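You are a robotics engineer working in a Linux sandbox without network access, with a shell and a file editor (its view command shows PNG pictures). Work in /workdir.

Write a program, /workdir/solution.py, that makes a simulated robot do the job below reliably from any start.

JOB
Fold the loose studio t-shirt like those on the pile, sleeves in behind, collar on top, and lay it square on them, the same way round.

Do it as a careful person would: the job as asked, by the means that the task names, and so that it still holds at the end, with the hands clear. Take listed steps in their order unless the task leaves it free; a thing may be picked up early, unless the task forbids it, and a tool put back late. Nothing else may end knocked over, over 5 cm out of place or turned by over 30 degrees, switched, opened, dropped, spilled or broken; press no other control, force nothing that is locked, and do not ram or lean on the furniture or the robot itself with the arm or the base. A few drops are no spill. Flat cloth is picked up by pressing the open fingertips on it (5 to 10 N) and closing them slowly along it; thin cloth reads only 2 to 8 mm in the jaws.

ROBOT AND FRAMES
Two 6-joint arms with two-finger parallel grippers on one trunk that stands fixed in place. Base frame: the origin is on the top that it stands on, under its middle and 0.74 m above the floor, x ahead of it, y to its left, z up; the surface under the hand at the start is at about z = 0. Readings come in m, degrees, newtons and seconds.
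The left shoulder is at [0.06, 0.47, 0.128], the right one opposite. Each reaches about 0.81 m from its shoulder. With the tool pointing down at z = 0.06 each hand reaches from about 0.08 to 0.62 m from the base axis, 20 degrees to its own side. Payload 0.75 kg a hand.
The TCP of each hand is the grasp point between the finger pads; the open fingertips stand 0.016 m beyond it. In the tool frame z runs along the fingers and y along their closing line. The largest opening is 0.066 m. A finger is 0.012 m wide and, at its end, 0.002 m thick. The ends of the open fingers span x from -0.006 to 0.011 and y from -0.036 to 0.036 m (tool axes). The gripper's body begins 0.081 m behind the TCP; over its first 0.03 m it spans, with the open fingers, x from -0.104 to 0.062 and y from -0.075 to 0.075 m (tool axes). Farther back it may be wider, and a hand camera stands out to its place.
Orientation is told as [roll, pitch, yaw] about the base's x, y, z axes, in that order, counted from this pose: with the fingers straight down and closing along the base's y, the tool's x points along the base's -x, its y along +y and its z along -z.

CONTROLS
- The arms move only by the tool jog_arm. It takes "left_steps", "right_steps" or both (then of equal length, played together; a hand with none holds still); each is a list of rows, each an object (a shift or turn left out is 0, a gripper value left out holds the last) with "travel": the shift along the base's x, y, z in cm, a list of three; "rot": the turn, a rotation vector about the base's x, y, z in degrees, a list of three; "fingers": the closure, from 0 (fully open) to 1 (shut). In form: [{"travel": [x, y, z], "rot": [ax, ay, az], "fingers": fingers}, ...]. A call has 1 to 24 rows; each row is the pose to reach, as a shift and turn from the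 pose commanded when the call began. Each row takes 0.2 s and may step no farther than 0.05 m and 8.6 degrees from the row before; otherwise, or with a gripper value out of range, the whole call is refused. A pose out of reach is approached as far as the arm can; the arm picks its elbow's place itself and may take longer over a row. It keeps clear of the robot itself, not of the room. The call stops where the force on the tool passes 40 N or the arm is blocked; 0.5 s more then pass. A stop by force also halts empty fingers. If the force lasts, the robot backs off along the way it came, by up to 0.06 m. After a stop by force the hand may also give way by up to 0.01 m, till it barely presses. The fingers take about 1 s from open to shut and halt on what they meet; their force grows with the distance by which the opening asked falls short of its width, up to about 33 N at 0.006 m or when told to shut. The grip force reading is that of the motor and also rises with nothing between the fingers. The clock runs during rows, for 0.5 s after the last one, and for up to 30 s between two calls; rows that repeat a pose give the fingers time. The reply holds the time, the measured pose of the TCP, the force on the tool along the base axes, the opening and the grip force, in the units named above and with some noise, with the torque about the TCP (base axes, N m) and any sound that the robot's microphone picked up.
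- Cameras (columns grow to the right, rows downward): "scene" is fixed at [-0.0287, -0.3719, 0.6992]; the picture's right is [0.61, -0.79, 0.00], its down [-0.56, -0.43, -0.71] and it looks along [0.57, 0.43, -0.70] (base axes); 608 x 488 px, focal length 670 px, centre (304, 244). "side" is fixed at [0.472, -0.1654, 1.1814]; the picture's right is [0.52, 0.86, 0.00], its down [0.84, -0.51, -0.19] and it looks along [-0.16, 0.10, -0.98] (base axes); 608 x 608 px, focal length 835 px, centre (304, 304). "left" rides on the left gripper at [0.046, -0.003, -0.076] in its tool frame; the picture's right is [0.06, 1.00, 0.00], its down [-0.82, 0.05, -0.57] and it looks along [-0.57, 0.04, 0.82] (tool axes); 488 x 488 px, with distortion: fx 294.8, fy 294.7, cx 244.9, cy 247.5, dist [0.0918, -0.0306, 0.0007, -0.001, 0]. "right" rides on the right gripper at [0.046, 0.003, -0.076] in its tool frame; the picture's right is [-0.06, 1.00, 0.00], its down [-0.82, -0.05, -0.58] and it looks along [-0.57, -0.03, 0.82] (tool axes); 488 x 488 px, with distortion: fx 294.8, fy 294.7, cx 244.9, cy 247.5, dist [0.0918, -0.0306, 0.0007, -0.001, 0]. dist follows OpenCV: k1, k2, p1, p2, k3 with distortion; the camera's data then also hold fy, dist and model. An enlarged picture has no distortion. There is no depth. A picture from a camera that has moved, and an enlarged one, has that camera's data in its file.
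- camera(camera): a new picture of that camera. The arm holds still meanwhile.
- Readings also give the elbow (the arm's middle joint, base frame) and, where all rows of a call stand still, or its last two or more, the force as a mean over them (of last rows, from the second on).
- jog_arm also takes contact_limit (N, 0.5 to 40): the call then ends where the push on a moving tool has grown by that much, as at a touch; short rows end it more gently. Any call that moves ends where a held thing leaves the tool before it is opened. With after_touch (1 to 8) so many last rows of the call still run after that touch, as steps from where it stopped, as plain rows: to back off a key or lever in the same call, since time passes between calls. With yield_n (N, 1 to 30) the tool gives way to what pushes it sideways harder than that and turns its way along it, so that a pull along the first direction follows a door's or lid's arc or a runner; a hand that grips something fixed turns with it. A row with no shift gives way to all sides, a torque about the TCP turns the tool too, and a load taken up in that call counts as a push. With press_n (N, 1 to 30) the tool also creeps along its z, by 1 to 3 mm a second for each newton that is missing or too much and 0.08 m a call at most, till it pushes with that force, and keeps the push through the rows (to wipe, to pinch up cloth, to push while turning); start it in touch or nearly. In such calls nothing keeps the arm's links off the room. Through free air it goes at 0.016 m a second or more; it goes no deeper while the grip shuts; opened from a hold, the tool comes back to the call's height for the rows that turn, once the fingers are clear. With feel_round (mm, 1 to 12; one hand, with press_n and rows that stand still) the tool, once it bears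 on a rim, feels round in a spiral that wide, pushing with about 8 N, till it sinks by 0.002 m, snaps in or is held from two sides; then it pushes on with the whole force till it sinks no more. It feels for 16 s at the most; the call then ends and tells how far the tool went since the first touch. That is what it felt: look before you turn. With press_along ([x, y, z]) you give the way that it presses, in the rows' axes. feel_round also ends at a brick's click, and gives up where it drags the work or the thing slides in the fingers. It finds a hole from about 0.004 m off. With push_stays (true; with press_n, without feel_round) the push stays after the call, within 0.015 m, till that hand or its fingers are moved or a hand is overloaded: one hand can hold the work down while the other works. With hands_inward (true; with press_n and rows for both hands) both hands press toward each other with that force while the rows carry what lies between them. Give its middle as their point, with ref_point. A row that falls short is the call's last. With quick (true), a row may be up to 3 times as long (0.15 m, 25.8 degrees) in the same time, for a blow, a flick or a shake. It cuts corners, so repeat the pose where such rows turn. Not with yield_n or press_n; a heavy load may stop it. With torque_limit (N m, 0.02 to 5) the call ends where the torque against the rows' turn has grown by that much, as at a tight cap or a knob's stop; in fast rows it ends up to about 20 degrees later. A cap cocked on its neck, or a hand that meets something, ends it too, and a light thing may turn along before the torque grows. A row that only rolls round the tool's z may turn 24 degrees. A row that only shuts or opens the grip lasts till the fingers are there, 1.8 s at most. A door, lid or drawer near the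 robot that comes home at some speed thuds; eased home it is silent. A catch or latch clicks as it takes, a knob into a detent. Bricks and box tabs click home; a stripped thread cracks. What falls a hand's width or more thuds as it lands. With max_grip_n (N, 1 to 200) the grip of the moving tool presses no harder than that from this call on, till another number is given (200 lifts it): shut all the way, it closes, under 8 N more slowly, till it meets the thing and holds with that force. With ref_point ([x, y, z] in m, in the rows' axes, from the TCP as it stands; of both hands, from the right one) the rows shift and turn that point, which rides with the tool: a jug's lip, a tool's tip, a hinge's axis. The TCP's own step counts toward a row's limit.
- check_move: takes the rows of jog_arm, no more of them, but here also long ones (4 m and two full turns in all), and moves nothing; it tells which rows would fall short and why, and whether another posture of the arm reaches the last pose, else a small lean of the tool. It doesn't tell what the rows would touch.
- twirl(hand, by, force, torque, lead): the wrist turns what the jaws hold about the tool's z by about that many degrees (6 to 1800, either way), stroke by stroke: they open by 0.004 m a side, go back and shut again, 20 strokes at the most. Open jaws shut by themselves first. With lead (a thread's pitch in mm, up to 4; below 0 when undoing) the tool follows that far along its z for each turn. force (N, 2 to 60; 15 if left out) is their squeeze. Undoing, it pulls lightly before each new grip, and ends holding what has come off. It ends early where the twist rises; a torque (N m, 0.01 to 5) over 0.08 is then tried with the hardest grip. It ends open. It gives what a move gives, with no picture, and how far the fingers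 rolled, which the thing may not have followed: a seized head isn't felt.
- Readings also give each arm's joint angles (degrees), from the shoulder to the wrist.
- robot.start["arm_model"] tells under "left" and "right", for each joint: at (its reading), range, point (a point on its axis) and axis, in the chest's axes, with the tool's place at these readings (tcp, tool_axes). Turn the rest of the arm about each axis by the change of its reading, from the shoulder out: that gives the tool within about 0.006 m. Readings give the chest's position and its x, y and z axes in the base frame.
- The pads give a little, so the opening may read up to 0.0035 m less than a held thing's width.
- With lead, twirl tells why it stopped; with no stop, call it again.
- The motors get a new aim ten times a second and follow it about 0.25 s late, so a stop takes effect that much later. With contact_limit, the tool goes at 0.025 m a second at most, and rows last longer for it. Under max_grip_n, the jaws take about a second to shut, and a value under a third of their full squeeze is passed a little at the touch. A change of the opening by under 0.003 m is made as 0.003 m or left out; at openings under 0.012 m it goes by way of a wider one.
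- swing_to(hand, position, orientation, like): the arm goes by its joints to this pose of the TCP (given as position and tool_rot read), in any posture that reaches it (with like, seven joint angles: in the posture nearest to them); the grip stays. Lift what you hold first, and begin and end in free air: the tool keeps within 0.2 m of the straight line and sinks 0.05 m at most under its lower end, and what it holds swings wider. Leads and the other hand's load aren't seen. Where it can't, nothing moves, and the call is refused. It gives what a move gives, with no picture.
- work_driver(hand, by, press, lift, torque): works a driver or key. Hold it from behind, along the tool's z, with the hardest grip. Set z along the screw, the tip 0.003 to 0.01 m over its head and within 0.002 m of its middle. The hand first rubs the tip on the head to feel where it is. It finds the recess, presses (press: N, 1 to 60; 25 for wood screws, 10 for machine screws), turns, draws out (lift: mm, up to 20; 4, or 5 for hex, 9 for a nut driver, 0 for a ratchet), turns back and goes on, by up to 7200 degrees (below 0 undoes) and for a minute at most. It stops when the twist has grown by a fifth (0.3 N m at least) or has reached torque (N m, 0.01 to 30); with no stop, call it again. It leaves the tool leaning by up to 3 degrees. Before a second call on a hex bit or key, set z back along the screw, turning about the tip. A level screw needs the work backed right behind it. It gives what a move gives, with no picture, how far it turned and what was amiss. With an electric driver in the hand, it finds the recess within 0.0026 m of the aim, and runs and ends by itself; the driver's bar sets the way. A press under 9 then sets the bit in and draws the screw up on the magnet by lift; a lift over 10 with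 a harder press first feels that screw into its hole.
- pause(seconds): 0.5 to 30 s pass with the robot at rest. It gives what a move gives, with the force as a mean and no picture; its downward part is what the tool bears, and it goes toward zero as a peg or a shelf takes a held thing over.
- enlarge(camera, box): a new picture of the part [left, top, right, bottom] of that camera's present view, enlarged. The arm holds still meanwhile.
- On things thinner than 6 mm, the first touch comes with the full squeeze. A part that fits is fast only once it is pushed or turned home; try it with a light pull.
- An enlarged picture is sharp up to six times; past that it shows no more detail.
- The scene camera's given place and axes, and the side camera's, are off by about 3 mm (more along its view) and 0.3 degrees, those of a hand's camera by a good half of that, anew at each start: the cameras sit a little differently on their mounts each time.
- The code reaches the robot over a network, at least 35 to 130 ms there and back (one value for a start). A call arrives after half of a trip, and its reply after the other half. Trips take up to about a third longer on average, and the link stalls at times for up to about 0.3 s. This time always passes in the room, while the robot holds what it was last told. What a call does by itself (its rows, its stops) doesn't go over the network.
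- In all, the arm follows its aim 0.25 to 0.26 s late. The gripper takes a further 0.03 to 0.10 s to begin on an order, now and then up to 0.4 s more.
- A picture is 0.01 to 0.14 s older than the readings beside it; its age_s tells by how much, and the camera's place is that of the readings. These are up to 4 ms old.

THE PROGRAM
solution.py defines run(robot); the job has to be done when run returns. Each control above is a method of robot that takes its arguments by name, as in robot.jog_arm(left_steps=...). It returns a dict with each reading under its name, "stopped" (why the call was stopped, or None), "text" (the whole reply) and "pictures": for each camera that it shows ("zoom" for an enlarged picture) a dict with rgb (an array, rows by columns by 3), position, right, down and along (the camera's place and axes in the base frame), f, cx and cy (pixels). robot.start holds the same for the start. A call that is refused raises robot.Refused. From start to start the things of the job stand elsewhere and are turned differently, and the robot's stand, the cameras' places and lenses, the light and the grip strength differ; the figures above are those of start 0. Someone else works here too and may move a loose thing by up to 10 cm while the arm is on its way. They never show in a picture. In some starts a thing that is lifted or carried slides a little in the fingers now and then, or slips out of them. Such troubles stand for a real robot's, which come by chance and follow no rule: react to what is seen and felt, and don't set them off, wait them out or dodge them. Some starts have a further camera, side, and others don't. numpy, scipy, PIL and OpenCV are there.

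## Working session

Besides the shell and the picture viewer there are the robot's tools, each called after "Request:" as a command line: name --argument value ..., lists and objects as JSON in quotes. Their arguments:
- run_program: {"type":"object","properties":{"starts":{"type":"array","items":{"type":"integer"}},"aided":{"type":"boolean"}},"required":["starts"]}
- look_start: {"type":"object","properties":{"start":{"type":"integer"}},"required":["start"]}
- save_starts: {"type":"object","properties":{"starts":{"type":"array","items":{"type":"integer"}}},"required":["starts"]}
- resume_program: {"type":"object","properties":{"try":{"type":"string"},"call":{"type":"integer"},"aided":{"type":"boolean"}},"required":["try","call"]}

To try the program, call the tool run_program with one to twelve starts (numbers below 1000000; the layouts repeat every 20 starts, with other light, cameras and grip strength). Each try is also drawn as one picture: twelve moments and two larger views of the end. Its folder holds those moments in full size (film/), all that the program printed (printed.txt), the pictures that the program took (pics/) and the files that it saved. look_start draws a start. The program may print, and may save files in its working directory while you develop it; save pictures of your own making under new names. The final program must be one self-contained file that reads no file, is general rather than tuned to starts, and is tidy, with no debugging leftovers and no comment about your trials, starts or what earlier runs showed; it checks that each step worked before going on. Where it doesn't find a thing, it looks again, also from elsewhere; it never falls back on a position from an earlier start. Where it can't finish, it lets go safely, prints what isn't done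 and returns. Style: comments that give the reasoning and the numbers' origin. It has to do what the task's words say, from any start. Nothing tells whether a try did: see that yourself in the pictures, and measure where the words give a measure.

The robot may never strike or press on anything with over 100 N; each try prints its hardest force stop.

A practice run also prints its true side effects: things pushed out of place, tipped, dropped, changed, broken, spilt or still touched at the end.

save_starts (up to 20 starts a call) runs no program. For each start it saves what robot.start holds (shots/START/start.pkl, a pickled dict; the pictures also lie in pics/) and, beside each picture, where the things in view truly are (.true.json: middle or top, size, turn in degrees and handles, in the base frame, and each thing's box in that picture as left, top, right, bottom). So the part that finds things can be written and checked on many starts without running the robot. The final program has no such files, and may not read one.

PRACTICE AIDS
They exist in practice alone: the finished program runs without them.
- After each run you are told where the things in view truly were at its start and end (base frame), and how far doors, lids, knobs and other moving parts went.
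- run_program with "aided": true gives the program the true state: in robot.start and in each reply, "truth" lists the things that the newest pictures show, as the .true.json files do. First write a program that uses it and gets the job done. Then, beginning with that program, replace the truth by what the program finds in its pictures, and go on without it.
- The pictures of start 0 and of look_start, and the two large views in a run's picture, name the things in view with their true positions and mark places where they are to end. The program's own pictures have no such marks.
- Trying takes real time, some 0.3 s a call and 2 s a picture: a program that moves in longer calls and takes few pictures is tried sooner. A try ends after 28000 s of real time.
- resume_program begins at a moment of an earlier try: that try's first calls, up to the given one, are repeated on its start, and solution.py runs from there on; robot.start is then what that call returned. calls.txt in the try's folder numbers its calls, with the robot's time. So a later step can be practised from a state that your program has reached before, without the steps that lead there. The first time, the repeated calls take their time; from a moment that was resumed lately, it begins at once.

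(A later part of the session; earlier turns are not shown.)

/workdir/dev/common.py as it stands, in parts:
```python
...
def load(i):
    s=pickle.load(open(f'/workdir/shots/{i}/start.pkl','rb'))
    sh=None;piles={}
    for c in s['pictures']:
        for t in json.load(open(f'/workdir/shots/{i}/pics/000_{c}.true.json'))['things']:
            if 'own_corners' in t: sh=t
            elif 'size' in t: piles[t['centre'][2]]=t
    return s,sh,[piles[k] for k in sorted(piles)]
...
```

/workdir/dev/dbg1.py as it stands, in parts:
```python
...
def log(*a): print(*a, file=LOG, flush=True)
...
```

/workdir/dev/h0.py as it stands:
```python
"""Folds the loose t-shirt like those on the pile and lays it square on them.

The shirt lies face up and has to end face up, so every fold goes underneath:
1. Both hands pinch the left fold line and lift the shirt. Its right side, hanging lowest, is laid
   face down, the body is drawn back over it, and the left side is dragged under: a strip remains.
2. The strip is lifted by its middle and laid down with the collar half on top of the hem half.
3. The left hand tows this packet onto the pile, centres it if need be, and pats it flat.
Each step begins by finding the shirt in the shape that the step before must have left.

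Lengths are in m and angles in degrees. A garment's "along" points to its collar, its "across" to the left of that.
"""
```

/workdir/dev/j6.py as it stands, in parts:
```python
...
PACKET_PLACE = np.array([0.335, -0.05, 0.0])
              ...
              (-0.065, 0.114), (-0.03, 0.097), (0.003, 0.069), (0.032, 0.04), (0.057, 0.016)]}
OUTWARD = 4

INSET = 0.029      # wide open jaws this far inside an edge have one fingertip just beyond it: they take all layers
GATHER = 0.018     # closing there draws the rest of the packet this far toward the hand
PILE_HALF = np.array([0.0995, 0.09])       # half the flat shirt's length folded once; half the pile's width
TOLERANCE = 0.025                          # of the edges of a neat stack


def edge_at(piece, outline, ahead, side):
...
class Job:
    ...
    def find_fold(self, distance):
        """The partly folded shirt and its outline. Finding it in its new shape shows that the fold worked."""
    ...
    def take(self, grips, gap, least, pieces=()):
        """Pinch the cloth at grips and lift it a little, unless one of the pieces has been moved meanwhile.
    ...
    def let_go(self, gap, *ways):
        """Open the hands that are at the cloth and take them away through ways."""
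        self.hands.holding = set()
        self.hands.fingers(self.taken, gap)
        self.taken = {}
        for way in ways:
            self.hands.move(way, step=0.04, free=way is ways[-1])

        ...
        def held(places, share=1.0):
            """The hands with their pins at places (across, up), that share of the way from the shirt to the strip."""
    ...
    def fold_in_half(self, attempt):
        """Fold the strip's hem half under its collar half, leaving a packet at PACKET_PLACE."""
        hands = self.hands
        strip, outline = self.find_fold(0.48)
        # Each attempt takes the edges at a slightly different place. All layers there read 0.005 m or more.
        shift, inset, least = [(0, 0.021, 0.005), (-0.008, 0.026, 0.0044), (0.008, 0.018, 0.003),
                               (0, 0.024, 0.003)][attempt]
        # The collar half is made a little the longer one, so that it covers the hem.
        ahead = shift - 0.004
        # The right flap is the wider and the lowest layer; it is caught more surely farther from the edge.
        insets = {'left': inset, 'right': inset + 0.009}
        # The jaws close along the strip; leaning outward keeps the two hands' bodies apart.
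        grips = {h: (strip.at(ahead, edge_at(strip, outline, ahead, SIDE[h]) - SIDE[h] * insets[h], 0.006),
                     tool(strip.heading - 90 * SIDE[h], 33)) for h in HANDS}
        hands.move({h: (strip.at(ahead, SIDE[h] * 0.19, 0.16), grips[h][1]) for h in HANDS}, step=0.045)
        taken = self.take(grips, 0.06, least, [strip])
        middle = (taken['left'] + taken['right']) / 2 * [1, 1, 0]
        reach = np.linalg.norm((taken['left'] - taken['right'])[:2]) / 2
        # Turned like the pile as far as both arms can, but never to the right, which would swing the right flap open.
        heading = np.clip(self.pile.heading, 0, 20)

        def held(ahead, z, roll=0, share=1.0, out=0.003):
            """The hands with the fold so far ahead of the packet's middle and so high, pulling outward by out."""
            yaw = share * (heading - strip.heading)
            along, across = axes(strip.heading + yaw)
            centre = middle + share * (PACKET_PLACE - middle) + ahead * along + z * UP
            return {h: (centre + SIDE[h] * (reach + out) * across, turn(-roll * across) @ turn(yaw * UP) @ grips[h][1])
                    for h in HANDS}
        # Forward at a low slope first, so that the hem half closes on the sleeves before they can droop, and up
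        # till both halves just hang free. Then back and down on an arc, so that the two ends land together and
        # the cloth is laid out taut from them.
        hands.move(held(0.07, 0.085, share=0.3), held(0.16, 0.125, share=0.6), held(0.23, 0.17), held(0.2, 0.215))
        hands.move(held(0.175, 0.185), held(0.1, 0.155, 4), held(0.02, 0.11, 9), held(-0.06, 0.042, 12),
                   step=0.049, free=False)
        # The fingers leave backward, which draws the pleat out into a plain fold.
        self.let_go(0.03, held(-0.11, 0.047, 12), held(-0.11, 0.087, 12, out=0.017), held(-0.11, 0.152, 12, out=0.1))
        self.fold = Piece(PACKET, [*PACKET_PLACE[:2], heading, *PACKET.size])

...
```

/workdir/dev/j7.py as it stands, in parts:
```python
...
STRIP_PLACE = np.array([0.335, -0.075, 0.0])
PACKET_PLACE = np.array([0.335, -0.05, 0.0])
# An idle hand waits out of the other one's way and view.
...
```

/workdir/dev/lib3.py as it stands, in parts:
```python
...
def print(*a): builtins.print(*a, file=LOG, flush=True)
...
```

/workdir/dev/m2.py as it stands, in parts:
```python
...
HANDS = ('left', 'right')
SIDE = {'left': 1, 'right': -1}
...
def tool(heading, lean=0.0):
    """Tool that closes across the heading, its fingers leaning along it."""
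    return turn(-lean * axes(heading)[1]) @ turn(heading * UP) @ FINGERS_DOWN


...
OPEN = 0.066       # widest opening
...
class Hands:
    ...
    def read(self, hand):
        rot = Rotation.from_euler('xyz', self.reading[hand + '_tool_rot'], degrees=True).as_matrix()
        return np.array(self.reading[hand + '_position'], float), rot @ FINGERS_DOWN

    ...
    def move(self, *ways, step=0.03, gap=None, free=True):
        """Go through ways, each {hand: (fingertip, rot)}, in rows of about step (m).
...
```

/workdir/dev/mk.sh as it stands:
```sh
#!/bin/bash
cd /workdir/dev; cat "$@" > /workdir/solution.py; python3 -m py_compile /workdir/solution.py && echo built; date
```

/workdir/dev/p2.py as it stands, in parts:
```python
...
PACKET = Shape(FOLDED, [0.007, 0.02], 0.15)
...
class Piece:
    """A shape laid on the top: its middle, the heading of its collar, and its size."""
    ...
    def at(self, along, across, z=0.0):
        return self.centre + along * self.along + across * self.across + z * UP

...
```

```bash
cd /workdir/dev; cat dbg1.py; echo ------; cat rr.py; echo ------; cat cf.py; echo -----; cat uv.py; echo ----; cat common.py
```

```text
# ===== practice only =====
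import pickle, time
np.set_printoptions(precision=4, suppress=True, linewidth=200)
LOG = open('log.txt', 'w'); DUMP = []; TR = {}
def log(*a): print(*a, file=LOG, flush=True)
def say(*a): print(*a); log(*a)
def mm(*a): return np.round(1000 * np.hstack(a)).astype(int)
def wrapm(cls, name, after):
    f = getattr(cls, name)
    def g(self, *a, **k):
        r = f(self, *a, **k); after(self, r, *a, **k); return r
    setattr(cls, name, g)
def _send(b, r, rows, **o):
    n = [l for l in b.reading['text'].split('\n') if not l.startswith(('left_', 'right_', 'chest', 'clock', 'left joints', 'right joints', 'stops so far', 'hardest press', 'stopped in'))]
    if b.reading['stopped'] or (n and not o): say('NOTE %.1f' % b.reading['clock'], str(b.reading['stopped'])[:80], str(n)[:150])
def _move(b, r, *ways, **k):
    log('t=%.1f' % b.reading['clock'], *[f"{h} {mm(p)} err={mm(b.tip(h)[0] - p)} w={b.width(h)} q={b.angles(h).round()}" for h, (p, _) in ways[-1].items()])
def _view(e, v, camera, reply):
    for t in reply.get('truth', []):
        if 'own_corners' in t: TR['shirt'] = t
        elif t.get('size', [0])[0] == 0.18 and t['centre'][2] > 0.02: TR['pile'] = t
    import sys
    f = sys._getframe(); tag = None
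    while f and not tag:
        n = f.f_code.co_name
        if n in ('find_shirt', 'find_pile', 'take', 'stack_outline'): tag = {'stack_outline': 'inspect'}.get(n, n)
        if n == 'find_fold': tag = 'strip' if f.f_locals['laid'].shape is STRIP else 'packet'
        f = f.f_back
    DUMP.append(dict(tag=tag, camera=camera, angles=v.angles, clock=e.hands.reading['clock'], error=dict(e.error), truth=reply.get('truth'), pic={k: x for k, x in reply['pictures'][camera].items() if k != 'rgb'}))
    pickle.dump(DUMP, open('dump.pkl', 'wb'))
def tpile():
    t = TR['pile']; return Piece(PILE, [*t['centre'][:2], (t['yaw'] + 180) % 180 - 90, 0.199, 0.18])
def rel(p, q): return np.array([(np.array(q) - p.centre) @ p.along, (np.array(q) - p.centre) @ p.across])
def tshirt(p):
    if 'shirt' not in TR: return ''
    T = TR['shirt']; return 'top %d box %s own %s neck %s' % (1000 * T['top_z'], ''.join(str(mm(rel(p, q))) for q in T['corners']), ''.join(str(mm(rel(p, q))) for q in T['own_corners']), mm(rel(p, T['neck'])))
def desc(p): return '(%d %d) %.1f L %d W %d' % (*mm(p.centre[:2]), p.heading, *mm(p.length, p.width))
def dpile(p): return '' if 'pile' not in TR else 'err %s %.1f' % (mm(rel(tpile(), p.centre)), p.heading - tpile().heading)
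wrapm(Hands, 'send', _send); wrapm(Hands, 'move', _move); wrapm(Eyes, 'view', _view)
wrapm(Hands, 'pinch', lambda b, r, g, *a: (say('pinch', *[b.width(h) for h in g]), log('   tips', *[mm(b.tip(h)[0] - g[h][0]) for h in g])))
_ag = Eyes.agreement
wrapm(Eyes, 'agreement', lambda e, r, v, p, *a, **k: log('agree %.2f' % r, [(x.camera, round(float(_ag(e, [x], p, *a)), 2)) for x in v]))
wrapm(Job, 'find_shirt', lambda j, r: log('shirt', desc(r), tshirt(r), *[j.hands.bias[h].round(1) for h in HANDS]))
wrapm(Job, 'find_pile', lambda j, r, s: (log('pile', desc(j.pile), dpile(j.pile)), TR.update(p0=j.pile, t0='pile' in TR and tpile())))
wrapm(Job, 'find_fold', lambda j, r, *a: (say('S' if r[0].shape is STRIP else 'P', *mm(r[0].length, r[0].width)), log('   ', desc(r[0]), tshirt(r[0]))))
def _inspect(j, r, *a):
    say('seen', mm(r[:, 0].min(), r[:, 0].max(), r[:, 1].max(), r[:, 1].min()))
    if 'pile' in TR:
        log('    pile', dpile(j.pile), 'truly moved', mm(rel(TR['t0'], tpile().centre)), '%.0f' % (tpile().heading - TR['t0'].heading), 'in true pile frame:', tshirt(tpile()))
wrapm(Job, 'stack_outline', _inspect)
wrapm(Arm, 'grip', lambda a, r, tip, heading: log('grip', mm(tip), round(r[0] - heading), r[1]))
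LAY = np.array([(0.431, -0.164), (0.427, -0.1), (0.302, -0.11), (0.431, -0.099), (0.379, -0.144), (0.42, -0.084), (0.32, -0.099), (0.412, -0.194), (0.369, -0.095), (0.426, -0.149), (0.42, -0.146), (0.427, -0.15), (0.37, -0.194), (0.398, -0.153), (0.392, -0.082), (0.349, -0.095), (0.35, -0.132), (0.423, -0.089), (0.457, -0.147), (0.433, -0.141)])
def layout(robot):
    T = [t for t in robot.start.get('truth', []) if 'own_corners' in t]
    return int(np.argmin(np.linalg.norm(LAY - T[0]['centre'][:2], axis=1))) if T else -1
def vary(k): pass
_run = run
def run(robot):
    import traceback
    try: import os, re; vary(int((re.findall(r'start(\d+)', os.getcwd()) or [0])[0])); _run(robot)
    except Exception: t = traceback.format_exc(); log(t); print('CRASH', t[-250:])
------
# rr.py first last : results of resumed half folds, and their picture
import sys,re,glob
from ov import *
ints=lambda s:np.array(re.findall(r'-?\d+',s),int); ims=[]; n=300
for k in range(int(sys.argv[1]),int(sys.argv[2])+1):
  for d in sorted(glob.glob(f'/workdir/runs/{k:03d}_start*')):
    L=open(d+'/log.txt').read().split('\n'); P=[i for i,l in enumerate(L) if l.startswith('P ')]
    if not P: print(k,'none'); continue
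    p=ints(L[P[0]+1].split('own')[1]); pk=[l for l in L if l.startswith('PEEK top')]; t=ints(pk[0])[1:].reshape(-1,3) if pk else np.zeros((5,3),int)
    print(k,d[-4:],L[P[0]],[l for l in L if l.startswith('pinch')][-1][6:],'top R,L',t[1,1]-t[0,1],t[2,1]-t[0,1],'| R,L',p[5]-p[9],p[7]-p[9],'hem',p[8]-p[0],p[1],p[8]-p[2],p[3],'neck',p[9],re.search(r'top \d+',L[P[0]+1])[0],L[0][7:50])
    D=pickle.load(open(d+'/dump.pkl','rb')); e=[x for x in D if x['camera']=='right' and x['tag']=='packet'][0]
    f=sorted(glob.glob(d+'/pics/*right.png'),key=lambda f:int(os.path.basename(f).split('_')[0]))[-1]
    R=Run.__new__(Run); 
    class Q: start=load(int(d.split('start')[1])%20)[0]
    R.hands=S.Hands(Q); R.eyes=S.Eyes(Q,R.hands); e['file']=f; pic=R.pic(e)
    x,y,h=map(float,re.match(r'\s*\((-?\d+) (-?\d+)\) (-?[\d.]+)',L[P[0]+1]).groups()); u=np.array([np.cos(np.radians(h)),np.sin(np.radians(h))])
    im=ortho(pic,np.array([x,y])/1000,u,np.array([-u[1],u[0]]),(-.15,.15),(-.15,.15),0.3/n,0.02)[:n,:n,::-1].copy(); im=np.clip(im*(215/np.percentile(im,90)),0,255).astype(np.uint8)
    cv2.rectangle(im,(60,50),(240,250),(0,200,0),1); cv2.putText(im,f'{k} {d[-4:]}',(4,16),0,0.5,(0,0,255),1); ims.append(im)
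per=min(6,len(ims))
while len(ims)%per: ims.append(ims[0]*0)
cv2.imwrite('/workdir/view/m.png',np.vstack([np.hstack(ims[i:i+per]) for i in range(0,len(ims),per)]))
------
# cf.py RUNS: true sleeve tips and neck in the strip (base axes, from STRIP_PLACE) and in the packet
import re,sys,glob,numpy as np
ints=lambda s:np.array(re.findall(r'-?\d+',s),int)
A=[]
for run in sys.argv[1:]:
  for f in sorted(glob.glob(f'/workdir/runs/{run}_start*/log.txt')):
    L=open(f).read().split('\n'); st=int(f.split('start')[1].split('/')[0])
    try: iP=[i for i,l in enumerate(L) if l.startswith('P ')][0]; iS=[i for i,l in enumerate(L) if l.startswith('S ')][-1]
    except IndexError: continue
    def m(l):
        x,y,h=map(float,re.search(r'\((-?\d+) (-?\d+)\) (-?[\d.]+)',l).groups()); p=ints(l.split('own')[1]).reshape(5,2); c,s=np.cos(np.radians(h)),np.sin(np.radians(h))
        return p,p@np.array([[c,s],[-s,c]])+[x-335,y+75],h
    p,b,h=m(L[iS+1]); P,B,H=m(L[iP+1]); g=[ints(l.split(']')[1]) for l in L[:iS] if l.startswith('grip')][-2:]
    row=[st,*g[0],*g[1],*b[:,1].round(),h,p[2,1]-p[4,1],p[3,1]-p[4,1],p[4,0]-p[2,0],p[4,0]-p[3,0],P[2,1]-P[4,1],P[3,1]-P[4,1],P[4,1],ints(L[iP])[1]]
    A.append(row)
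    if 1: print(run,*['%5.0f'%a for a in row])
print('    st  slL leanL slR leanR | hemL hemR cuffR cuffL neck  h | cR-n cL-n xR xL | P: cR-n cL-n neck W'); A=np.array(A); print('   ',*['%5.0f'%a for a in A.mean(0)]); print('   ',*['%5.1f'%a for a in A.std(0)])
-----
# uv.py RUN starts : last look of an unaided run; the arm's bias is fitted on earlier looks with the TRUE shirt and pile places
import sys, os, importlib.util
from common import *
open('/workdir/dev/_mp.py','w').write(open('/workdir/dev/m2.py').read()+open('/workdir/dev/p2.py').read())
spec=importlib.util.spec_from_file_location('sol','/workdir/dev/_mp.py'); S=importlib.util.module_from_spec(spec); spec.loader.exec_module(S)
pre=sys.argv[1]; starts=sys.argv[2].split(','); n=int(os.environ.get('N',400)); half=0.15; per=int(os.environ.get('PER',4))
NECK={}
if os.path.exists('ends.txt'):
    for l in open('ends.txt'):
        a=l.split()
        if a: NECK[a[0]]=np.array(a[1:],float).reshape(-1,2)
def one(s):
    d=f'/workdir/runs/{pre}_start{s}'; fs=sorted(glob.glob(d+'/pics/*.png'),key=lambda f:int(os.path.basename(f).split('_')[0]))
    st,sh,pls=load(int(s)%20); t=pls[-1]; pile=S.Piece(S.PILE,[*t['centre'][:2],(t['yaw']+180)%180-90,*S.PILE.size])
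    o,u,_=frame(sh); shirt=S.Piece(S.FLAT,[*(o+0.1995*u),S.heading_of(u),*S.FLAT.size])
    class R: start=st
    H=S.Hands(R); E=S.Eyes(R,H); p0=st['pictures']['left']; tcp,rot=H.read('left'); A=np.array([p0[k] for k in ('right','down','along')]).T
    mR=rot.T@A; mp=rot.T@(np.array(p0['position'])-tcp)
    def view(f):
        p=loadpic(f); r=np.array([p[k] for k in ('right','down','along')]).T@mR.T; c=p['position']-r@mp; q=H.angles('left')
        for w in S.between({0:(tcp,rot)},{0:(c,r)},0.02): q=H.arm['left'].follow(q,*w[0])
        return S.View('left',p,q)
    sc=[i for i,f in enumerate(fs) if 'scene' in f]; early=[f for f in fs[:sc[2]] if 'left' in f]
    bare=[f for f in fs[sc[-2]:sc[-1]] if 'left' in f][-1:]; last=[f for f in fs if 'left' in f][-1]
    V=[view(f) for f in early+bare]; E.aim(V[1],shirt)
    E.fit(V,[shirt,pile],cameras=['left'],doubt=(2e-4,2e-4,0.05)); E.fit(V,[shirt,pile],cameras=['left'],doubt=(2e-4,2e-4,0.05))
    w=view(last); pl,fr=E.stand(w); p=loadpic(last); p.update(position=pl,right=fr[:,0],down=fr[:,1],along=fr[:,2])
    im=ortho(p,pile.centre[:2],pile.along[:2],pile.across[:2],(-half,half),(-half,half),2*half/n,0.055)[:n,:n,::-1].copy()
    im=np.clip(im*(225/np.percentile(im,90)),0,255).astype(np.uint8)
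    px=lambda a,b:(int(n/2-b*n/2/half),int(n/2-a*n/2/half))
    cv2.rectangle(im,px(0.0995,0.09),px(-0.0995,-0.09),(0,200,0),1); cv2.rectangle(im,px(0.1245,0.115),px(-0.1245,-0.115),(0,0,255),1)
    txt=''
    if s in NECK:
        q=pile.local(np.c_[NECK[s],np.zeros(len(NECK[s]))]); cv2.circle(im,px(*q[1]),4,(0,255,255),2); txt='true middle, neck %s'%np.round(1000*q).astype(int).tolist()
    to=pile.local(pl[None])[0]; to=0.03*to/np.linalg.norm(to); cv2.arrowedLine(im,(35,n-35),(int(35-to[1]*900),int(n-35-to[0]*900)),(0,0,255),1)
    cv2.putText(im,f'{s} tilt {np.degrees(np.arccos(S.unit(pl-pile.at(0,0,0.055))[2])):.0f}',(4,16),0,0.55,(0,0,255),1)
    o=E.outline([w],S.Piece(S.STACK,pile.values),rim=0.15)
    return im,f"{s} outline back/front/left/right {np.round(1000*np.array([o[:,0].min(),o[:,0].max(),o[:,1].max(),o[:,1].min()])).astype(int)} {txt}"
from multiprocessing import Pool
with Pool(4) as P: out=P.map(one,starts)
ims=[a for a,_ in out]; print('\n'.join(b for _,b in out))
while len(ims)%per: ims.append(ims[0]*0)
cv2.imwrite('/workdir/view/m.png',np.vstack([np.hstack(ims[i:i+per]) for i in range(0,len(ims),per)]))
----
import pickle,json,cv2,numpy as np,glob,os
np.set_printoptions(precision=4, suppress=True, linewidth=200)
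def load(i):
    s=pickle.load(open(f'/workdir/shots/{i}/start.pkl','rb'))
    sh=None;piles={}
    for c in s['pictures']:
        for t in json.load(open(f'/workdir/shots/{i}/pics/000_{c}.true.json'))['things']:
            if 'own_corners' in t: sh=t
            elif 'size' in t: piles[t['centre'][2]]=t
    return s,sh,[piles[k] for k in sorted(piles)]
def loadpic(f):
    p=json.load(open(f[:-4]+'.json'))
    p={k:(np.array(v) if isinstance(v,list) else v) for k,v in p.items()}
    p['rgb']=cv2.imread(f)[:,:,::-1].copy(); return p
def frame(sh):
    c=np.array(sh['own_corners'])[:,:2]; n=np.array(sh['neck'][:2])
    o=(c[0]+c[1])/2; d=(c[0]-c[1])+(c[3]-c[2]); v=d/np.linalg.norm(d); u=np.array([v[1],-v[0]])
    return o,u,v
def project(p,X):
    R=np.array([p['right'],p['down'],p['along']]); Y=(X-p['position'])@R.T
    x,y=Y[...,0]/Y[...,2],Y[...,1]/Y[...,2]
    if 'dist' in p:
        k1,k2,p1,p2,k3=p['dist']; r2=np.minimum(x*x+y*y,2.2); g=1+k1*r2+k2*r2*r2+k3*r2**3
        x,y=x*g+2*p1*x*y+p2*(r2+2*x*x),y*g+p1*(r2+2*y*y)+2*p2*x*y
    out=np.stack([x*p['f']+p['cx'],y*p.get('fy',p['f'])+p['cy']],-1)
    out[Y[...,2]<=0.01]=-1000
    return out
def ortho(p,o,u,v,ur,vr,res=0.001,z=0.002):
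    a=np.arange(ur[1],ur[0],-res); b=np.arange(vr[1],vr[0],-res)
    A,B=np.meshgrid(a,b,indexing='ij')
    X=np.concatenate([o+A[...,None]*u+B[...,None]*v,np.full(A.shape+(1,),z)],-1)
    m=project(p,X).astype(np.float32)-0.5
    return cv2.remap(p['rgb'],m[...,0],m[...,1],cv2.INTER_CUBIC)
```

```bash
cd /workdir/dev; cat p2.py
```

```text
# ---------------------------------------------------------------- pictures


class Shape:
    """Outline of a garment, symmetric about its length.

    half: its left half as (along, across) in mm about its middle, the collar ahead;
    levels: heights (m) at which its edge runs; give: share by which its size may differ.
    """

    def __init__(self, half, levels, give):
        corners = np.vstack([half, (np.array(half) * [1, -1])[::-1]])
        self.size, self.levels, self.give = np.ptp(corners, axis=0) / 1000, levels, give
        mask = np.zeros((1000, 1000), np.uint8)
        cv2.fillPoly(mask, [np.round((corners[:, ::-1] + 500) * 16).astype(np.int32)], 1, shift=4)
        depth = ndimage.distance_transform_edt
        self.field = np.where(mask, 1 - depth(mask), depth(1 - mask)) / 1000


# Measured in pictures from above. The strip is the flat shirt with its sides folded away.
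COLLAR = [(187.5, 63.5), (199.5, 50), (191.5, 39.5), (185.5, 14.5), (185.5, 0)]
FLAT = Shape([(-199.5, 0), (-199.5, 150), (30.5, 151), (32.5, 155), (18.5, 187), (99.5, 238), (113.5, 221.5),
              (154.5, 144.5)] + COLLAR, [0.002], 0.003)
STRIP = Shape([(-199.5, 0), (-199.5, 83), (178, 83)] + COLLAR, [0.003, 0.012], 0.1)
FOLDED = [(-93, 0), (-91, 60), (-83, 80), (-70, 83), (64, 87), (76, 78), (93, 50), (91, 0)]
PACKET = Shape(FOLDED, [0.007, 0.02], 0.15)
PILE = Shape(FOLDED, [0.018, 0.028], 0.01)
PILE_TOP = 0.041   # two shirts of 0.02 m
STACK = Shape(FOLDED, PILE.levels + [PILE_TOP + z for z in PACKET.levels], 0.01)


class Piece:
    """A shape laid on the top: its middle, the heading of its collar, and its size."""

    def __init__(self, shape, values):
        self.shape, self.values = shape, np.array(values, float)
        x, y, self.heading, self.length, self.width = values
        self.centre = np.array([x, y, 0.0])
        self.along, self.across = axes(self.heading)

    def at(self, along, across, z=0.0):
        return self.centre + along * self.along + across * self.across + z * UP

    def local(self, points):
        return (points - self.centre) @ np.array([self.along, self.across]).T

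    def distance(self, points):
        """Of points from the outline; above 0 outside."""
        cells = self.local(points) * self.shape.size / [self.length, self.width] * 1000 + 500
        return ndimage.map_coordinates(self.shape.field, cells.T, order=1, mode='nearest')

    def passing(self, place, rays):
        """How far outside the piece rays from place pass."""
        return np.min([self.distance(meet(place, rays, z)) for z in self.shape.levels], 0)


def meet(place, rays, z):
    """Where rays from place meet the level z."""
    return place + rays * ((z - place[2]) / np.minimum(rays[:, 2:], -0.01))


class View:
    """One picture: what is cloth in it, and rays (camera axes) to the cloth's edge and to its printed dots."""

    def __init__(self, camera, picture, angles):
        self.camera, self.angles = camera, angles
        self.place = np.array(picture['position'], float)
        self.axes = np.array([picture[k] for k in ('right', 'down', 'along')], float).T
        self.lens = np.array([[picture['f'], 0, picture['cx'] - 0.5],
                              [0, picture.get('fy', picture['f']), picture['cy'] - 0.5], [0, 0, 1]])
        self.dist = np.array(picture.get('dist', np.zeros(5)), float)
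        smooth = cv2.GaussianBlur(picture['rgb'].astype(np.float32), (0, 0), 1.0)
        # White balance on the brightest third of the picture that is not cloth: the top and the walls.
        light = np.where(smooth[..., 2] > 1.35 * smooth[..., 0], 0, smooth.sum(2))
        colour = smooth / np.median(smooth[light >= np.percentile(light[light > 0], 60)], axis=0)
        red, blue = colour[..., 0], colour[..., 2]
        # Relative to that white the cloth has red 0.4 and blue 0.85; the robot stays under 0.4 in all.
        cloth = (blue - red > 0.16) & (blue > 1.35 * red)
        dark = (colour.max(2) < 0.42) & (blue - red < 0.1)
        hidden = ndimage.binary_dilation(dark, np.ones((9, 9)), border_value=1)
        patches = cv2.findContours(cloth.astype(np.uint8), cv2.RETR_EXTERNAL, cv2.CHAIN_APPROX_NONE)[0]
        patches = [c for c in patches if cv2.contourArea(c) > 150]
        filled = cv2.drawContours(np.zeros(cloth.shape, np.uint8), patches, -1, 1, -1)
        self.evidence = np.where(hidden, 0, 2.0 * filled - 1)      # 1 cloth, -1 bare, 0 not seen
        edge = np.vstack([np.zeros((0, 2), int)] + [c[::6, 0] for c in patches])
        self.edge = self.rays(edge[~hidden[edge[:, 1], edge[:, 0]]])
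        self.dots = self.rays(np.argwhere((filled > 0) & ~hidden & (red > blue) & (red > 0.5))[:, ::-1])

    def rays(self, pixels):
        flat = cv2.undistortPoints(pixels[:, None].astype(float), self.lens, self.dist)[:, 0] if len(pixels) else pixels
        return np.c_[flat, np.ones(len(flat))]

    def sample(self, points):
        """The evidence at points given in the camera's axes."""
        ahead = points[:, 2] > 0.7 * np.hypot(points[:, 0], points[:, 1])    # the lens model holds no wider
        values = np.zeros(len(points))
        if ahead.any():
            pixels = cv2.projectPoints(points[ahead], np.zeros(3), np.zeros(3), self.lens, self.dist)[0][:, 0]
            values[ahead] = ndimage.map_coordinates(self.evidence, pixels.T[::-1], order=0)
        return values


def grid(x_range, y_range, cell):
    x, y = np.meshgrid(np.arange(*x_range, cell), np.arange(*y_range, cell), indexing='ij')
    return np.stack([x, y, 0 * x], -1)


class Eyes:
    """Finds garments in pictures, and from the flat shirt's outline how far off the cameras are."""

    # Spread of a camera's errors: turn (degrees) and shift (m) on its mount, then the joints' bias.
    FIXED = np.array([0.3] * 3 + [0.003] * 3)
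    CARRIED = np.array([0.2] * 3 + [0.002] * 3 + [1.2, 1.2, 2.0, 3.5, 2.5, 3.5])
    PLAY = 0.4     # degrees by which a hand's camera differs from one posture to the next

    def __init__(self, robot, hands):
        self.robot, self.hands = robot, hands
        self.spread = {c: self.CARRIED if c in HANDS else self.FIXED for c in robot.start['pictures']}
        self.error = {c: 0 * s for c, s in self.spread.items()}
        self.fixed = [c for c in self.spread if c not in HANDS]
        self.rest = {h: hands.angles(h) for h in HANDS}

    def view(self, camera, reply):
        return View(camera, reply['pictures'][camera], self.hands.angles(camera) if camera in HANDS else None)

    def look(self, *cameras):
        return [self.view(c, self.robot.camera(camera=c)) for c in cameras]

    def stand(self, view, error=None):
        """True place and axes of a view's camera."""
        error = self.error[view.camera] if error is None else error
        place, frame = view.place + view.axes @ error[3:6], view.axes @ turn(error[:3])
        if view.camera in HANDS:
            spin, shift = self.hands.arm[view.camera].misread(view.angles, error[6:])
            place, frame = spin @ place + shift, spin @ frame
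        return place, frame

    def misses(self, view, pieces, error=None):
        """For each of the pieces, how far outside it the edge seen in a view runs."""
        place, frame = self.stand(view, error)
        return np.array([p.passing(place, view.edge @ frame.T) for p in pieces])

    def search(self, shape, views, headings, others=()):
        """The place that suits shape best anywhere on the top, or None if none shows a quarter of it."""
        cell, reach = 0.006, shape.size.max() * 0.6 + 0.03
        top = grid((-0.3, 1.0), (-0.8, 0.8), cell)
        points = top.reshape(-1, 3)
        seen = np.zeros(len(points))
        for view in views:
            place, frame = self.stand(view)
            seen += view.sample((points + shape.levels[-1] * UP - place) @ frame)
        for other in others:
            seen[other.distance(points) < 0.01] = 0
        seen = np.sign(seen).reshape(top.shape[:2]).astype(np.float32)
        patch = grid((-reach, reach), (-reach, reach), cell)
        best, found = 0.25, None
        for heading in headings:
            # Cloth counts for it inside the outline, and against it in a rim of 0.025 m around.
            d = Piece(shape, [0, 0, heading, *shape.size]).distance(patch.reshape(-1, 3)).reshape(patch.shape[:2])
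            weights = ((d < 0) * 1.0 - ((d >= 0) & (d < 0.025))).astype(np.float32)
            scores = cv2.matchTemplate(seen, weights, cv2.TM_CCORR) / np.abs(weights).sum()
            if scores.max() > best:
                corner = top[np.unravel_index(scores.argmax(), scores.shape)]
                best, found = scores.max(), Piece(shape, [*(corner[:2] + reach), heading, *shape.size])
        return found

    def fit(self, views, pieces, others=(), cameras=(), doubt=(0.05, 0.05, 20)):
        """pieces, moved so that they give the edges seen; the cameras named are set right too.

        Edges nearer to one of the others are left out. doubt is how far off the pieces' x, y and heading may be.
        """
        own = [self.misses(v, [*pieces, *others]).argmin(0) < len(pieces) for v in views]
        spread = [np.r_[doubt, p.shape.give * p.shape.size] for p in pieces]
        spread += [self.spread[c] for c in cameras]
        spread += [np.full(2, self.PLAY if v.camera in HANDS else 0) for v in views]
        cuts = np.cumsum([len(s) for s in spread])

        def unpack(x):
            parts = iter(np.split(x * np.concatenate(spread), cuts))
            moved = [Piece(p.shape, p.values + next(parts)) for p in pieces]
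            errors = {**self.error, **{c: next(parts) for c in cameras}}
            return moved, errors, [np.r_[errors[v.camera][:2] + next(parts), errors[v.camera][2:]] for v in views]

        def residuals(x, scale):
            moved, errors, per_view = unpack(x)
            d = np.concatenate([self.misses(v, moved, e).min(0)[mine] for v, e, mine in zip(views, per_view, own)])
            # The joints' biases largely cancel at the TCP, which is off by some 0.005 m only.
            tips = [self.hands.arm[h].chain(q + errors[h][6:])[0] - self.hands.arm[h].chain(q)[0]
                    for h, q in self.rest.items() if h in cameras]
            # An edge is good to about 0.003 m; what lies much farther off than scale is something else.
            return np.r_[d / np.sqrt(1 + (d / scale) ** 2) / 0.003, np.ravel(tips) / 0.005, x]
        x = np.concatenate([np.zeros(5 * len(pieces))] + [self.error[c] / self.spread[c] for c in cameras]
                           + [np.zeros(2 * len(views))])
        for scale in (0.03, 0.008):
            # The unknowns are shifted from zero so that the solver's relative steps have a useful size.
            x = optimize.least_squares(lambda y: residuals(y - 100, scale), x + 100, diff_step=1e-4,
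                                       ftol=1e-4, max_nfev=30).x - 100
        pieces, self.error, _ = unpack(x)
        self.hands.bias = {h: self.error[h][6:] for h in HANDS}
        return pieces

    def printed(self, views, piece):
        """Middle of the printed dots on piece, from its own middle (base axes), or None if none show."""
        points = []
        for view in views:
            place, frame = self.stand(view)
            points.append(meet(place, view.dots @ frame.T, piece.shape.levels[-1]))
        points = np.vstack(points)
        points = points[piece.distance(points) < 0]
        return points.mean(0) - piece.centre if len(points) > 10 else None

    def outline(self, views, piece, others=(), rim=0.06):
        """The edge seen within rim of piece, as (along, across) from its middle."""
        points = []
        for view in views:
            place, frame = self.stand(view)
            d = self.misses(view, [piece, *others])
            rays = view.edge[(d.argmin(0) == 0) & (d[0] < rim)] @ frame.T
            # A ray grazes the piece at the level where it comes nearest to it.
            spots = np.array([meet(place, rays, z) for z in piece.shape.levels])
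            points.append(spots[np.argmin([piece.distance(s) for s in spots], 0), np.arange(len(rays))])
        return piece.local(np.vstack(points))

    def aim(self, view, piece):
        """First guess at a wrist's bias: the one that lays the view's outline best on piece."""
        def cost(error):
            return np.minimum(np.abs(self.misses(view, [piece], error)), 0.04).sum()
        steps = range(-8, 9, 2)
        self.error[view.camera] = min((np.r_[np.zeros(9), a, b, c] for a in steps for b in steps for c in (-5, 0, 5)),
                                      key=cost)

    def agreement(self, views, piece, others=(), unseen=0):
        """Share of the outline seen around piece that runs within 0.012 m of it; unseen if too little shows."""
        d = np.hstack([self.misses(v, [piece, *others]) for v in views])
        own = d[0][(d.argmin(0) == 0) & (d[0] < 0.1)]
        return np.mean(np.abs(own) < 0.012) if len(own) > 15 else unseen

    def find(self, shape, views, headings, others=()):
        piece = self.search(shape, views, headings, others)
        return piece and self.fit(views, [piece], others)[0]
```

```bash
cd /workdir/dev; cp j6.py j8.py; python3 - <<'E'
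s=open('j8.py').read()
old=s[s.index("        strip, outline = self.find_fold(0.48)\n"):s.index("        middle = (taken['left'] + taken['right']) / 2 * [1, 1, 0]")]
new='''        strip, _ = self.find_fold(0.48)
        # Each attempt takes the strip at a slightly different place. All layers there read 0.0045 m or more.
        shift, least = [(0, 0.0045), (0.005, 0.004), (-0.005, 0.003), (0, 0.003)][attempt]
        # The jaws close along the strip; leaning outward keeps the two hands' bodies apart.
        grips = {h: (strip.at(CUFFS[h][0] + shift, CUFFS[h][1], 0.006), tool(strip.heading - 90 * SIDE[h], 35))
                 for h in HANDS}
        hands.move({h: (strip.at(0, SIDE[h] * 0.19, 0.16), grips[h][1]) for h in HANDS}, step=0.045)
        taken = self.take(grips, OPEN, least, [strip])
'''
s=s.replace(old,new)
s=s.replace('''OUTWARD = 4
''','''OUTWARD = 4
# Where the hands pinch the strip, as (along, across): each sleeve's lower corner lies under one of these places,
# so the sleeves are held too and cannot droop out of the fold.
CUFFS = {'left': (0.017, 0.025), 'right': (0.017, -0.03)}
HALF_UP = [(0.07, 0.085, 0, 0.3), (0.16, 0.125, 0, 0.6), (0.23, 0.17), (0.2, 0.215)]
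HALF_DOWN = [(0.175, 0.185), (0.1, 0.155, 4), (0.02, 0.11, 9), (-0.06, 0.042, 12)]
HALF = dict(back=-0.11, out=0.004, step=0.049)
''')
old=s[s.index("        hands.move(held(0.07, 0.085, share=0.3)"):s.index("        self.fold = Piece(PACKET, [*PACKET_PLACE")]
new='''        hands.move(*[held(*p) for p in HALF_UP])
        hands.move(*[held(*p) for p in HALF_DOWN], step=HALF['step'], free=False)
        # The fingers leave backward, which draws the pleat out into a plain fold.
        b = HALF['back']
        self.let_go(0.03, held(b, 0.047, 12), held(b, 0.087, 12, out=0.02), held(b, 0.152, 12, out=0.13))
'''
s=s.replace(old,new).replace("share=1.0, out=0.003):","share=1.0, out=None):").replace('''            yaw = share * (heading - strip.heading)
''','''            yaw = share * (heading - strip.heading); out = out or HALF['out']
''')
open('j8.py','w').write(s)
E
cat > v8.py <<'E'


def vary(k):
    v = k // 100 % 2
    if v:
        CUFFS.update(left=(0.02, 0.025), right=(0.02, -0.033))
        HALF_UP[2:] = [(0.21, 0.175), (0.18, 0.22)]
        HALF_DOWN[:] = [(0.14, 0.195), (0.07, 0.172), (0.105, 0.157), (0.06, 0.135, 4), (0.005, 0.095, 9), (-0.04, 0.042, 12)]
        HALF.update(back=-0.10, step=0.03)
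    log('K', k, v)
E
cat v1.py | head -20; ./mk.sh h0.py m2.py p2.py j8.py dbg1.py v8.py; OMP_NUM_THREADS=1 python3 fake2.py 1 2 3 | tail; ls /workdir/runs | tail -3
```

```text
import pickle,cv2,numpy as np
rows=[]
for s in (100,107,114):
    st,views=pickle.load(open(f'/workdir/runs/015_start{s}/views.pkl','rb'))
    ims=[st['pictures']['scene']['rgb'],views[-1]['pic']['rgb'],views[12]['pic']['rgb'],views[0]['pic']['rgb']]
    rows.append(np.hstack([cv2.resize(i,(int(i.shape[1]*380/i.shape[0]),380),interpolation=cv2.INTER_AREA) for i in ims]))
w=min(r.shape[1] for r in rows)
cv2.imwrite('/workdir/view/m.png',np.vstack([r[:,:w] for r in rows])[:,:,::-1])
built
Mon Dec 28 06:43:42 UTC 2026
1 101
   2 close 30 0.049 [ 0.353 -0.044  0.102] [ 0.355 -0.111  0.1  ]
   2 close 40 0.055 [ 0.352 -0.041  0.031] [ 0.352 -0.114  0.031]
   2 close 50 0.057 [ 0.278 -0.014  0.04 ] [ 0.277 -0.089  0.031]
   2 joint right 50 [ 0.228 -0.088  0.043] [ 63.   6. 130.  39.  10. -67.]
2 108
   3 close 30 0.049 [ 0.353 -0.044  0.102] [ 0.355 -0.111  0.1  ]
   3 close 40 0.055 [ 0.352 -0.041  0.031] [ 0.352 -0.114  0.031]
   3 joint right 40 [ 0.228 -0.088  0.043] [ 63.   6. 130.  39.  10. -67.]
3 101
064_start1622
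065_start1622
066_start1622
```

```bash
cd /workdir/dev; cat fake2.py; python3 - <<'E'
from common import *
s=load(0)[0]
for h in ('left','right'): print(h,s['arm_model'][h]['range'])
E
grep -n "t=" /workdir/runs/061_start1622/log.txt | cut -c1-230
```

```text
# smoke test with an ideal kinematic robot and perception replaced by expected places
import sys, numpy as np, os, importlib.util
sys.path.insert(0,'/workdir/dev'); from common import load, frame
os.makedirs('/tmp/fk',exist_ok=True); os.chdir('/tmp/fk')
spec=importlib.util.spec_from_file_location('sol','/workdir/solution.py'); S=importlib.util.module_from_spec(spec); spec.loader.exec_module(S)
from scipy.spatial.transform import Rotation
S.say=S.log
class Fake:
    class Refused(Exception): pass
    def __init__(s,i):
        st,s.sh,s.pl=load(i); s.i=i; s.start=st; s.r=dict(st); s.r['text']=''; s.r['stopped']=None
        b=S.Hands(s); s.arm=b.arm; s.cmd=dict(b.sent); s.q={h:b.angles(h) for h in S.HANDS}; s.warn={}
        for h in S.HANDS: s.r[h+'_grip_width']=0.006
    def note(s,k,*a):
        if k not in s.warn: s.warn[k]=1; print('  ',s.i,*k,*a)
    def jog_arm(s,left_steps=None,right_steps=None,**kw):
        s.r=dict(s.r); n=len(left_steps or right_steps); t=int(s.r['clock']//10*10); assert n<=24
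        base=dict(s.cmd)
        for k in range(n):
            for h,rows in (('left',left_steps),('right',right_steps)):
                if not rows: continue
                w=rows[k]; p0,r0=base[h]; lp,lr=s.cmd[h]
                p=p0+np.array(w['travel'])/100; r=S.turn(w['rot'])@r0
                assert np.linalg.norm(p-lp)<=0.05 and np.linalg.norm(S.turn_between(lr,r))<=8.6
                q0=s.q[h]; s.q[h]=q=s.arm[h].follow(s.q[h],p,r)
                if abs(q-q0).max()>26 or abs(q[5])>165 or abs(q[3])>165 or abs(q[4])<10 or abs(q[4])>123 or q[1]<-19: s.note(('joint',h,t),p.round(3),q.round())
                if np.linalg.norm(s.arm[h].chain(s.q[h])[0]-p)>0.003: s.note(('far',h,t),p)
                el=s.arm[h].chain(q)[2][2]
                if abs(el[1])>0.53: s.note(('elbow',h,t),el.round(3))
                s.cmd[h]=(p,r); s.r[h+'_position']=p; s.r[h+'_tool_rot']=Rotation.from_matrix(r@S.FINGERS_DOWN).as_euler('xyz',degrees=True)
                a=np.array(s.r[h+'_joint angles'],float); a[s.arm[h].joints]=s.q[h]; s.r[h+'_joint angles']=a
            pts={}
            for h in S.HANDS:
                p,r=s.cmd[h]; P=s.arm[h].chain(s.q[h])[2]
                pts[h]=np.array([p+r@[x,y,z] for x in (-0.05,0.062) for y in (-0.075,0,0.075) for z in (-0.081,-0.13)]+[p+r@[0,y,0.016] for y in (-0.035,0.035)]+[P[2]+(P[4]-P[2])*k for k in (0.3,0.6,0.8,1)])
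            d=np.linalg.norm(pts['left'][:,None]-pts['right'][None],axis=2).min()
            if d<0.06: s.note(('close',t),round(d,3),s.cmd['left'][0].round(3),s.cmd['right'][0].round(3))
            for h in S.HANDS:
                if np.hypot(*pts[h][:,:2].T).min()<0.058: s.note(('trunk',h,t),s.cmd[h][0].round(3))
        s.r['clock']+=0.2*n+0.5
        return s.r
def bn(g,j,sh):
    global shirt
    rec=[]; lg=j.let_go; j.let_go=lambda gap,*w:(rec.append(w[0]['right'][0]-j.taken['right'][0]),lg(gap,*w)); r=g(j,sh); del j.let_go
    if r: d=rec[0][:2]; d=d*(1+0.01/np.linalg.norm(d)); shirt=S.Piece(S.FLAT,sh.values+[*d,0,0,0]); print('   drawn',d.round(3),round(sh.heading))
    return r
for i in sys.argv[1:]:
    f=Fake(int(i)%20); o,u,v=frame(f.sh); t=f.pl[-1]
    shirt=S.Piece(S.FLAT,[*(o+0.1995*u),S.heading_of(u),*S.FLAT.size]); pile=S.Piece(S.PILE,[*t['centre'][:2],(t['yaw']+180)%180-90,*S.PILE.size])
    E=S.Eyes; E.look=lambda e,*c:[]; E.aim=lambda *a:0; E.outline=lambda e,v,p,*a,**k:np.array([[u,w] for u in np.linspace(-0.09,0.09,20) for w in (-0.085,0.085)])+([0,0.025*(-1)**(int(i)//20)] if p.shape is S.STACK else 0); E.agreement=lambda *a,**k:1; E.fit=lambda e,v,p,*a,**k:p
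    E.printed=lambda e,v,p:-0.06*S.axes(p.heading+25)[0]
    def search(e,shape,views,hs,others=()):
        if shape is S.FLAT: return shirt
        if shape is S.PILE: return pile
        return S.Piece(shape,[*(S.STRIP_PLACE if shape is S.STRIP else S.PACKET_PLACE+[0.02,0,0])[:2],np.mean(hs),*shape.size])
    E.search=search
    S.vary=(lambda v:(lambda k:v(int(i))))(getattr(S,"vary0",None) or S.__dict__.setdefault("vary0",S.vary)) if hasattr(S,"vary") else None
    S.Job.bring_nearer=(lambda g:(lambda j,sh:bn(g,j,sh)))(S.__dict__.setdefault('bn0',S.Job.bring_nearer))
    S.run(f); print(i,round(f.r['clock']))
left [[-175.0, 175.0], [-104.0, 70.0], [0.0, 0.0], [2.0, 178.0], [-175.0, 175.0], [-105.0, 126.0], [-175.0, 175.0]]
right [[-175.0, 175.0], [-104.0, 70.0], [0.0, 0.0], [2.0, 178.0], [-175.0, 175.0], [-105.0, 126.0], [-175.0, 175.0]]
2:t=49.2 left [254  85 334] err=[ 2 -2 -6] w=0.0659 q=[64.  9. 58.  0. 98.  0.] right [ 300 -330  220] err=[-2 -3 -2] w=0.0655 q=[ 30. -14. 104.   1.  93.  -8.]
3:t=51.2 left [320 240 220] err=[-2 -1  2] w=0.0659 q=[42. -2. 91.  0. 92. -2.] right [ 250 -197  349] err=[ 1 -1  2] w=0.0655 q=[ 56.  -8.  72.   0. 105.   2.]
7:t=53.8 left [352 124 160] err=[ 1  0 -3] w=0.0659 q=[ 36.   4. 105.  39.  53. -73.] right [ 343 -256  160] err=[-1  1  2] w=0.0655 q=[ 17. -10. 121.  42.  63. -87.]
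8:t=55.6 left [348 -44  81] err=[ 0 -1 -1] w=0.0601 q=[ 53.  30.  81.  34.  43. -58.] right [ 346 -101   81] err=[-1  0 -1] w=0.0596 q=[ 40.  10. 112.  47.  40. -78.]
10:t=56.6 left [348 -44  46] err=[ 0 -2  3] w=0.0601 q=[ 53.  32.  84.  38.  38. -63.] right [ 346 -101   46] err=[-1  1  1] w=0.0596 q=[ 40.  14. 115.  54.  35. -87.]
11:t=57.7 left [348 -44  18] err=[0 0 0] w=0.0601 q=[ 53.  35.  86.  43.  35. -68.] right [ 346 -101   18] err=[ 0  0 -1] w=0.0596 q=[ 40.  18. 116.  60.  33. -94.]
14:t=70.1 left [351 -47  46] err=[-3  2 -7] w=0.0063 q=[ 53.  34.  82.  37.  40. -60.] right [ 349 -100   46] err=[ 0 -1 -3] w=0.0063 q=[ 40.  15. 113.  50.  37. -82.]
15:t=73.3 left [535 -20 215] err=[ 3  0 -3] w=0.0063 q=[ 36.  43.  41.  40.  58. -67.] right [535 -80 215] err=[ 0  0 -4] w=0.0063 q=[ 28.  38.  43.  36.  77. -61.]
17:t=75.8 left [275 -20  42] err=[-2  1  2] w=0.0063 q=[ 64.  20. 107.  27.  17. -53.] right [275 -80  42] err=[-2  1  5] w=0.0063 q=[ 56.   6. 127.  57.  15. -88.]
18:t=77.8 left [225 -20  47] err=[-1  2  4] w=0.0304 q=[ 70.  16. 111.  12.  15. -34.] right [225 -80  47] err=[0 0 5] w=0.0302 q=[ 64.   2. 132.  41.  11. -65.]
19:t=78.5 left [225  -6  87] err=[0 1 5] w=0.0304 q=[ 70.  10. 111.  11.  20. -33.] right [225 -94  87] err=[-1 -3  3] w=0.0302 q=[ 62.  -6. 132.  28.  18. -53.]
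20:t=79.7 left [225  77 152] err=[-1  1  6] w=0.0304 q=[ 64.  -9. 121.  15.  30. -40.] right [ 225 -177  152] err=[-1 -1  5] w=0.0302 q=[ 54. -13. 117.  13.  64. -40.]
21:t=82.1 left [282  51 277] err=[ 0  3 -3] w=0.0659 q=[62. 17. 55.  0. 96. -0.] right [ 300 -330  220] err=[-2 -1 -1] w=0.0659 q=[ 31. -13. 103.   1.  94.  -8.]
22:t=84.0 left [320 240 220] err=[-4 -1  4] w=0.0659 q=[42. -2. 91.  0. 92. -2.] right [ 286 -125  286] err=[ 2 -3 -2] w=0.0659 q=[ 57.   8.  66.   1. 100.   2.]
```

```bash
cd /workdir/dev; sed -i 's/PACKET_PLACE = np.array(\[0.335, -0.05, 0.0\])/PACKET_PLACE = np.array([0.34, -0.055, 0.0])/; s/tool(strip.heading - 90 \* SIDE\[h\], 35)/tool(strip.heading - 90 * SIDE[h], 34)/' j8.py; sed -i 's/if d<0.06: s.note/if d<0.04: s.note/' fake2.py; ./mk.sh h0.py m2.py p2.py j8.py dbg1.py v8.py; OMP_NUM_THREADS=1 python3 fake2.py $(seq 0 19) | tr '\n' ' '
```

```text
built
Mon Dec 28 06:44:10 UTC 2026
   drawn [-0.019  0.067] 17 0 122 1 102 2 108 3 102 4 102 5 102    6 trunk left 0 [0.06  0.148 0.271] 6 110    drawn [-0.019  0.067] 7 7 121 8 107    drawn [-0.012  0.038] 11 9 123    drawn [-0.012  0.038] 9 10 123    drawn [-0.013  0.038] 4 11 122    drawn [-0.011  0.054] 6 12 120    drawn [-0.011  0.038] 2 13 123 14 103 15 106 16 105 17 105    drawn [-0.015  0.037] 4 18 120    drawn [-0.014  0.038] 5 19 120 
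```

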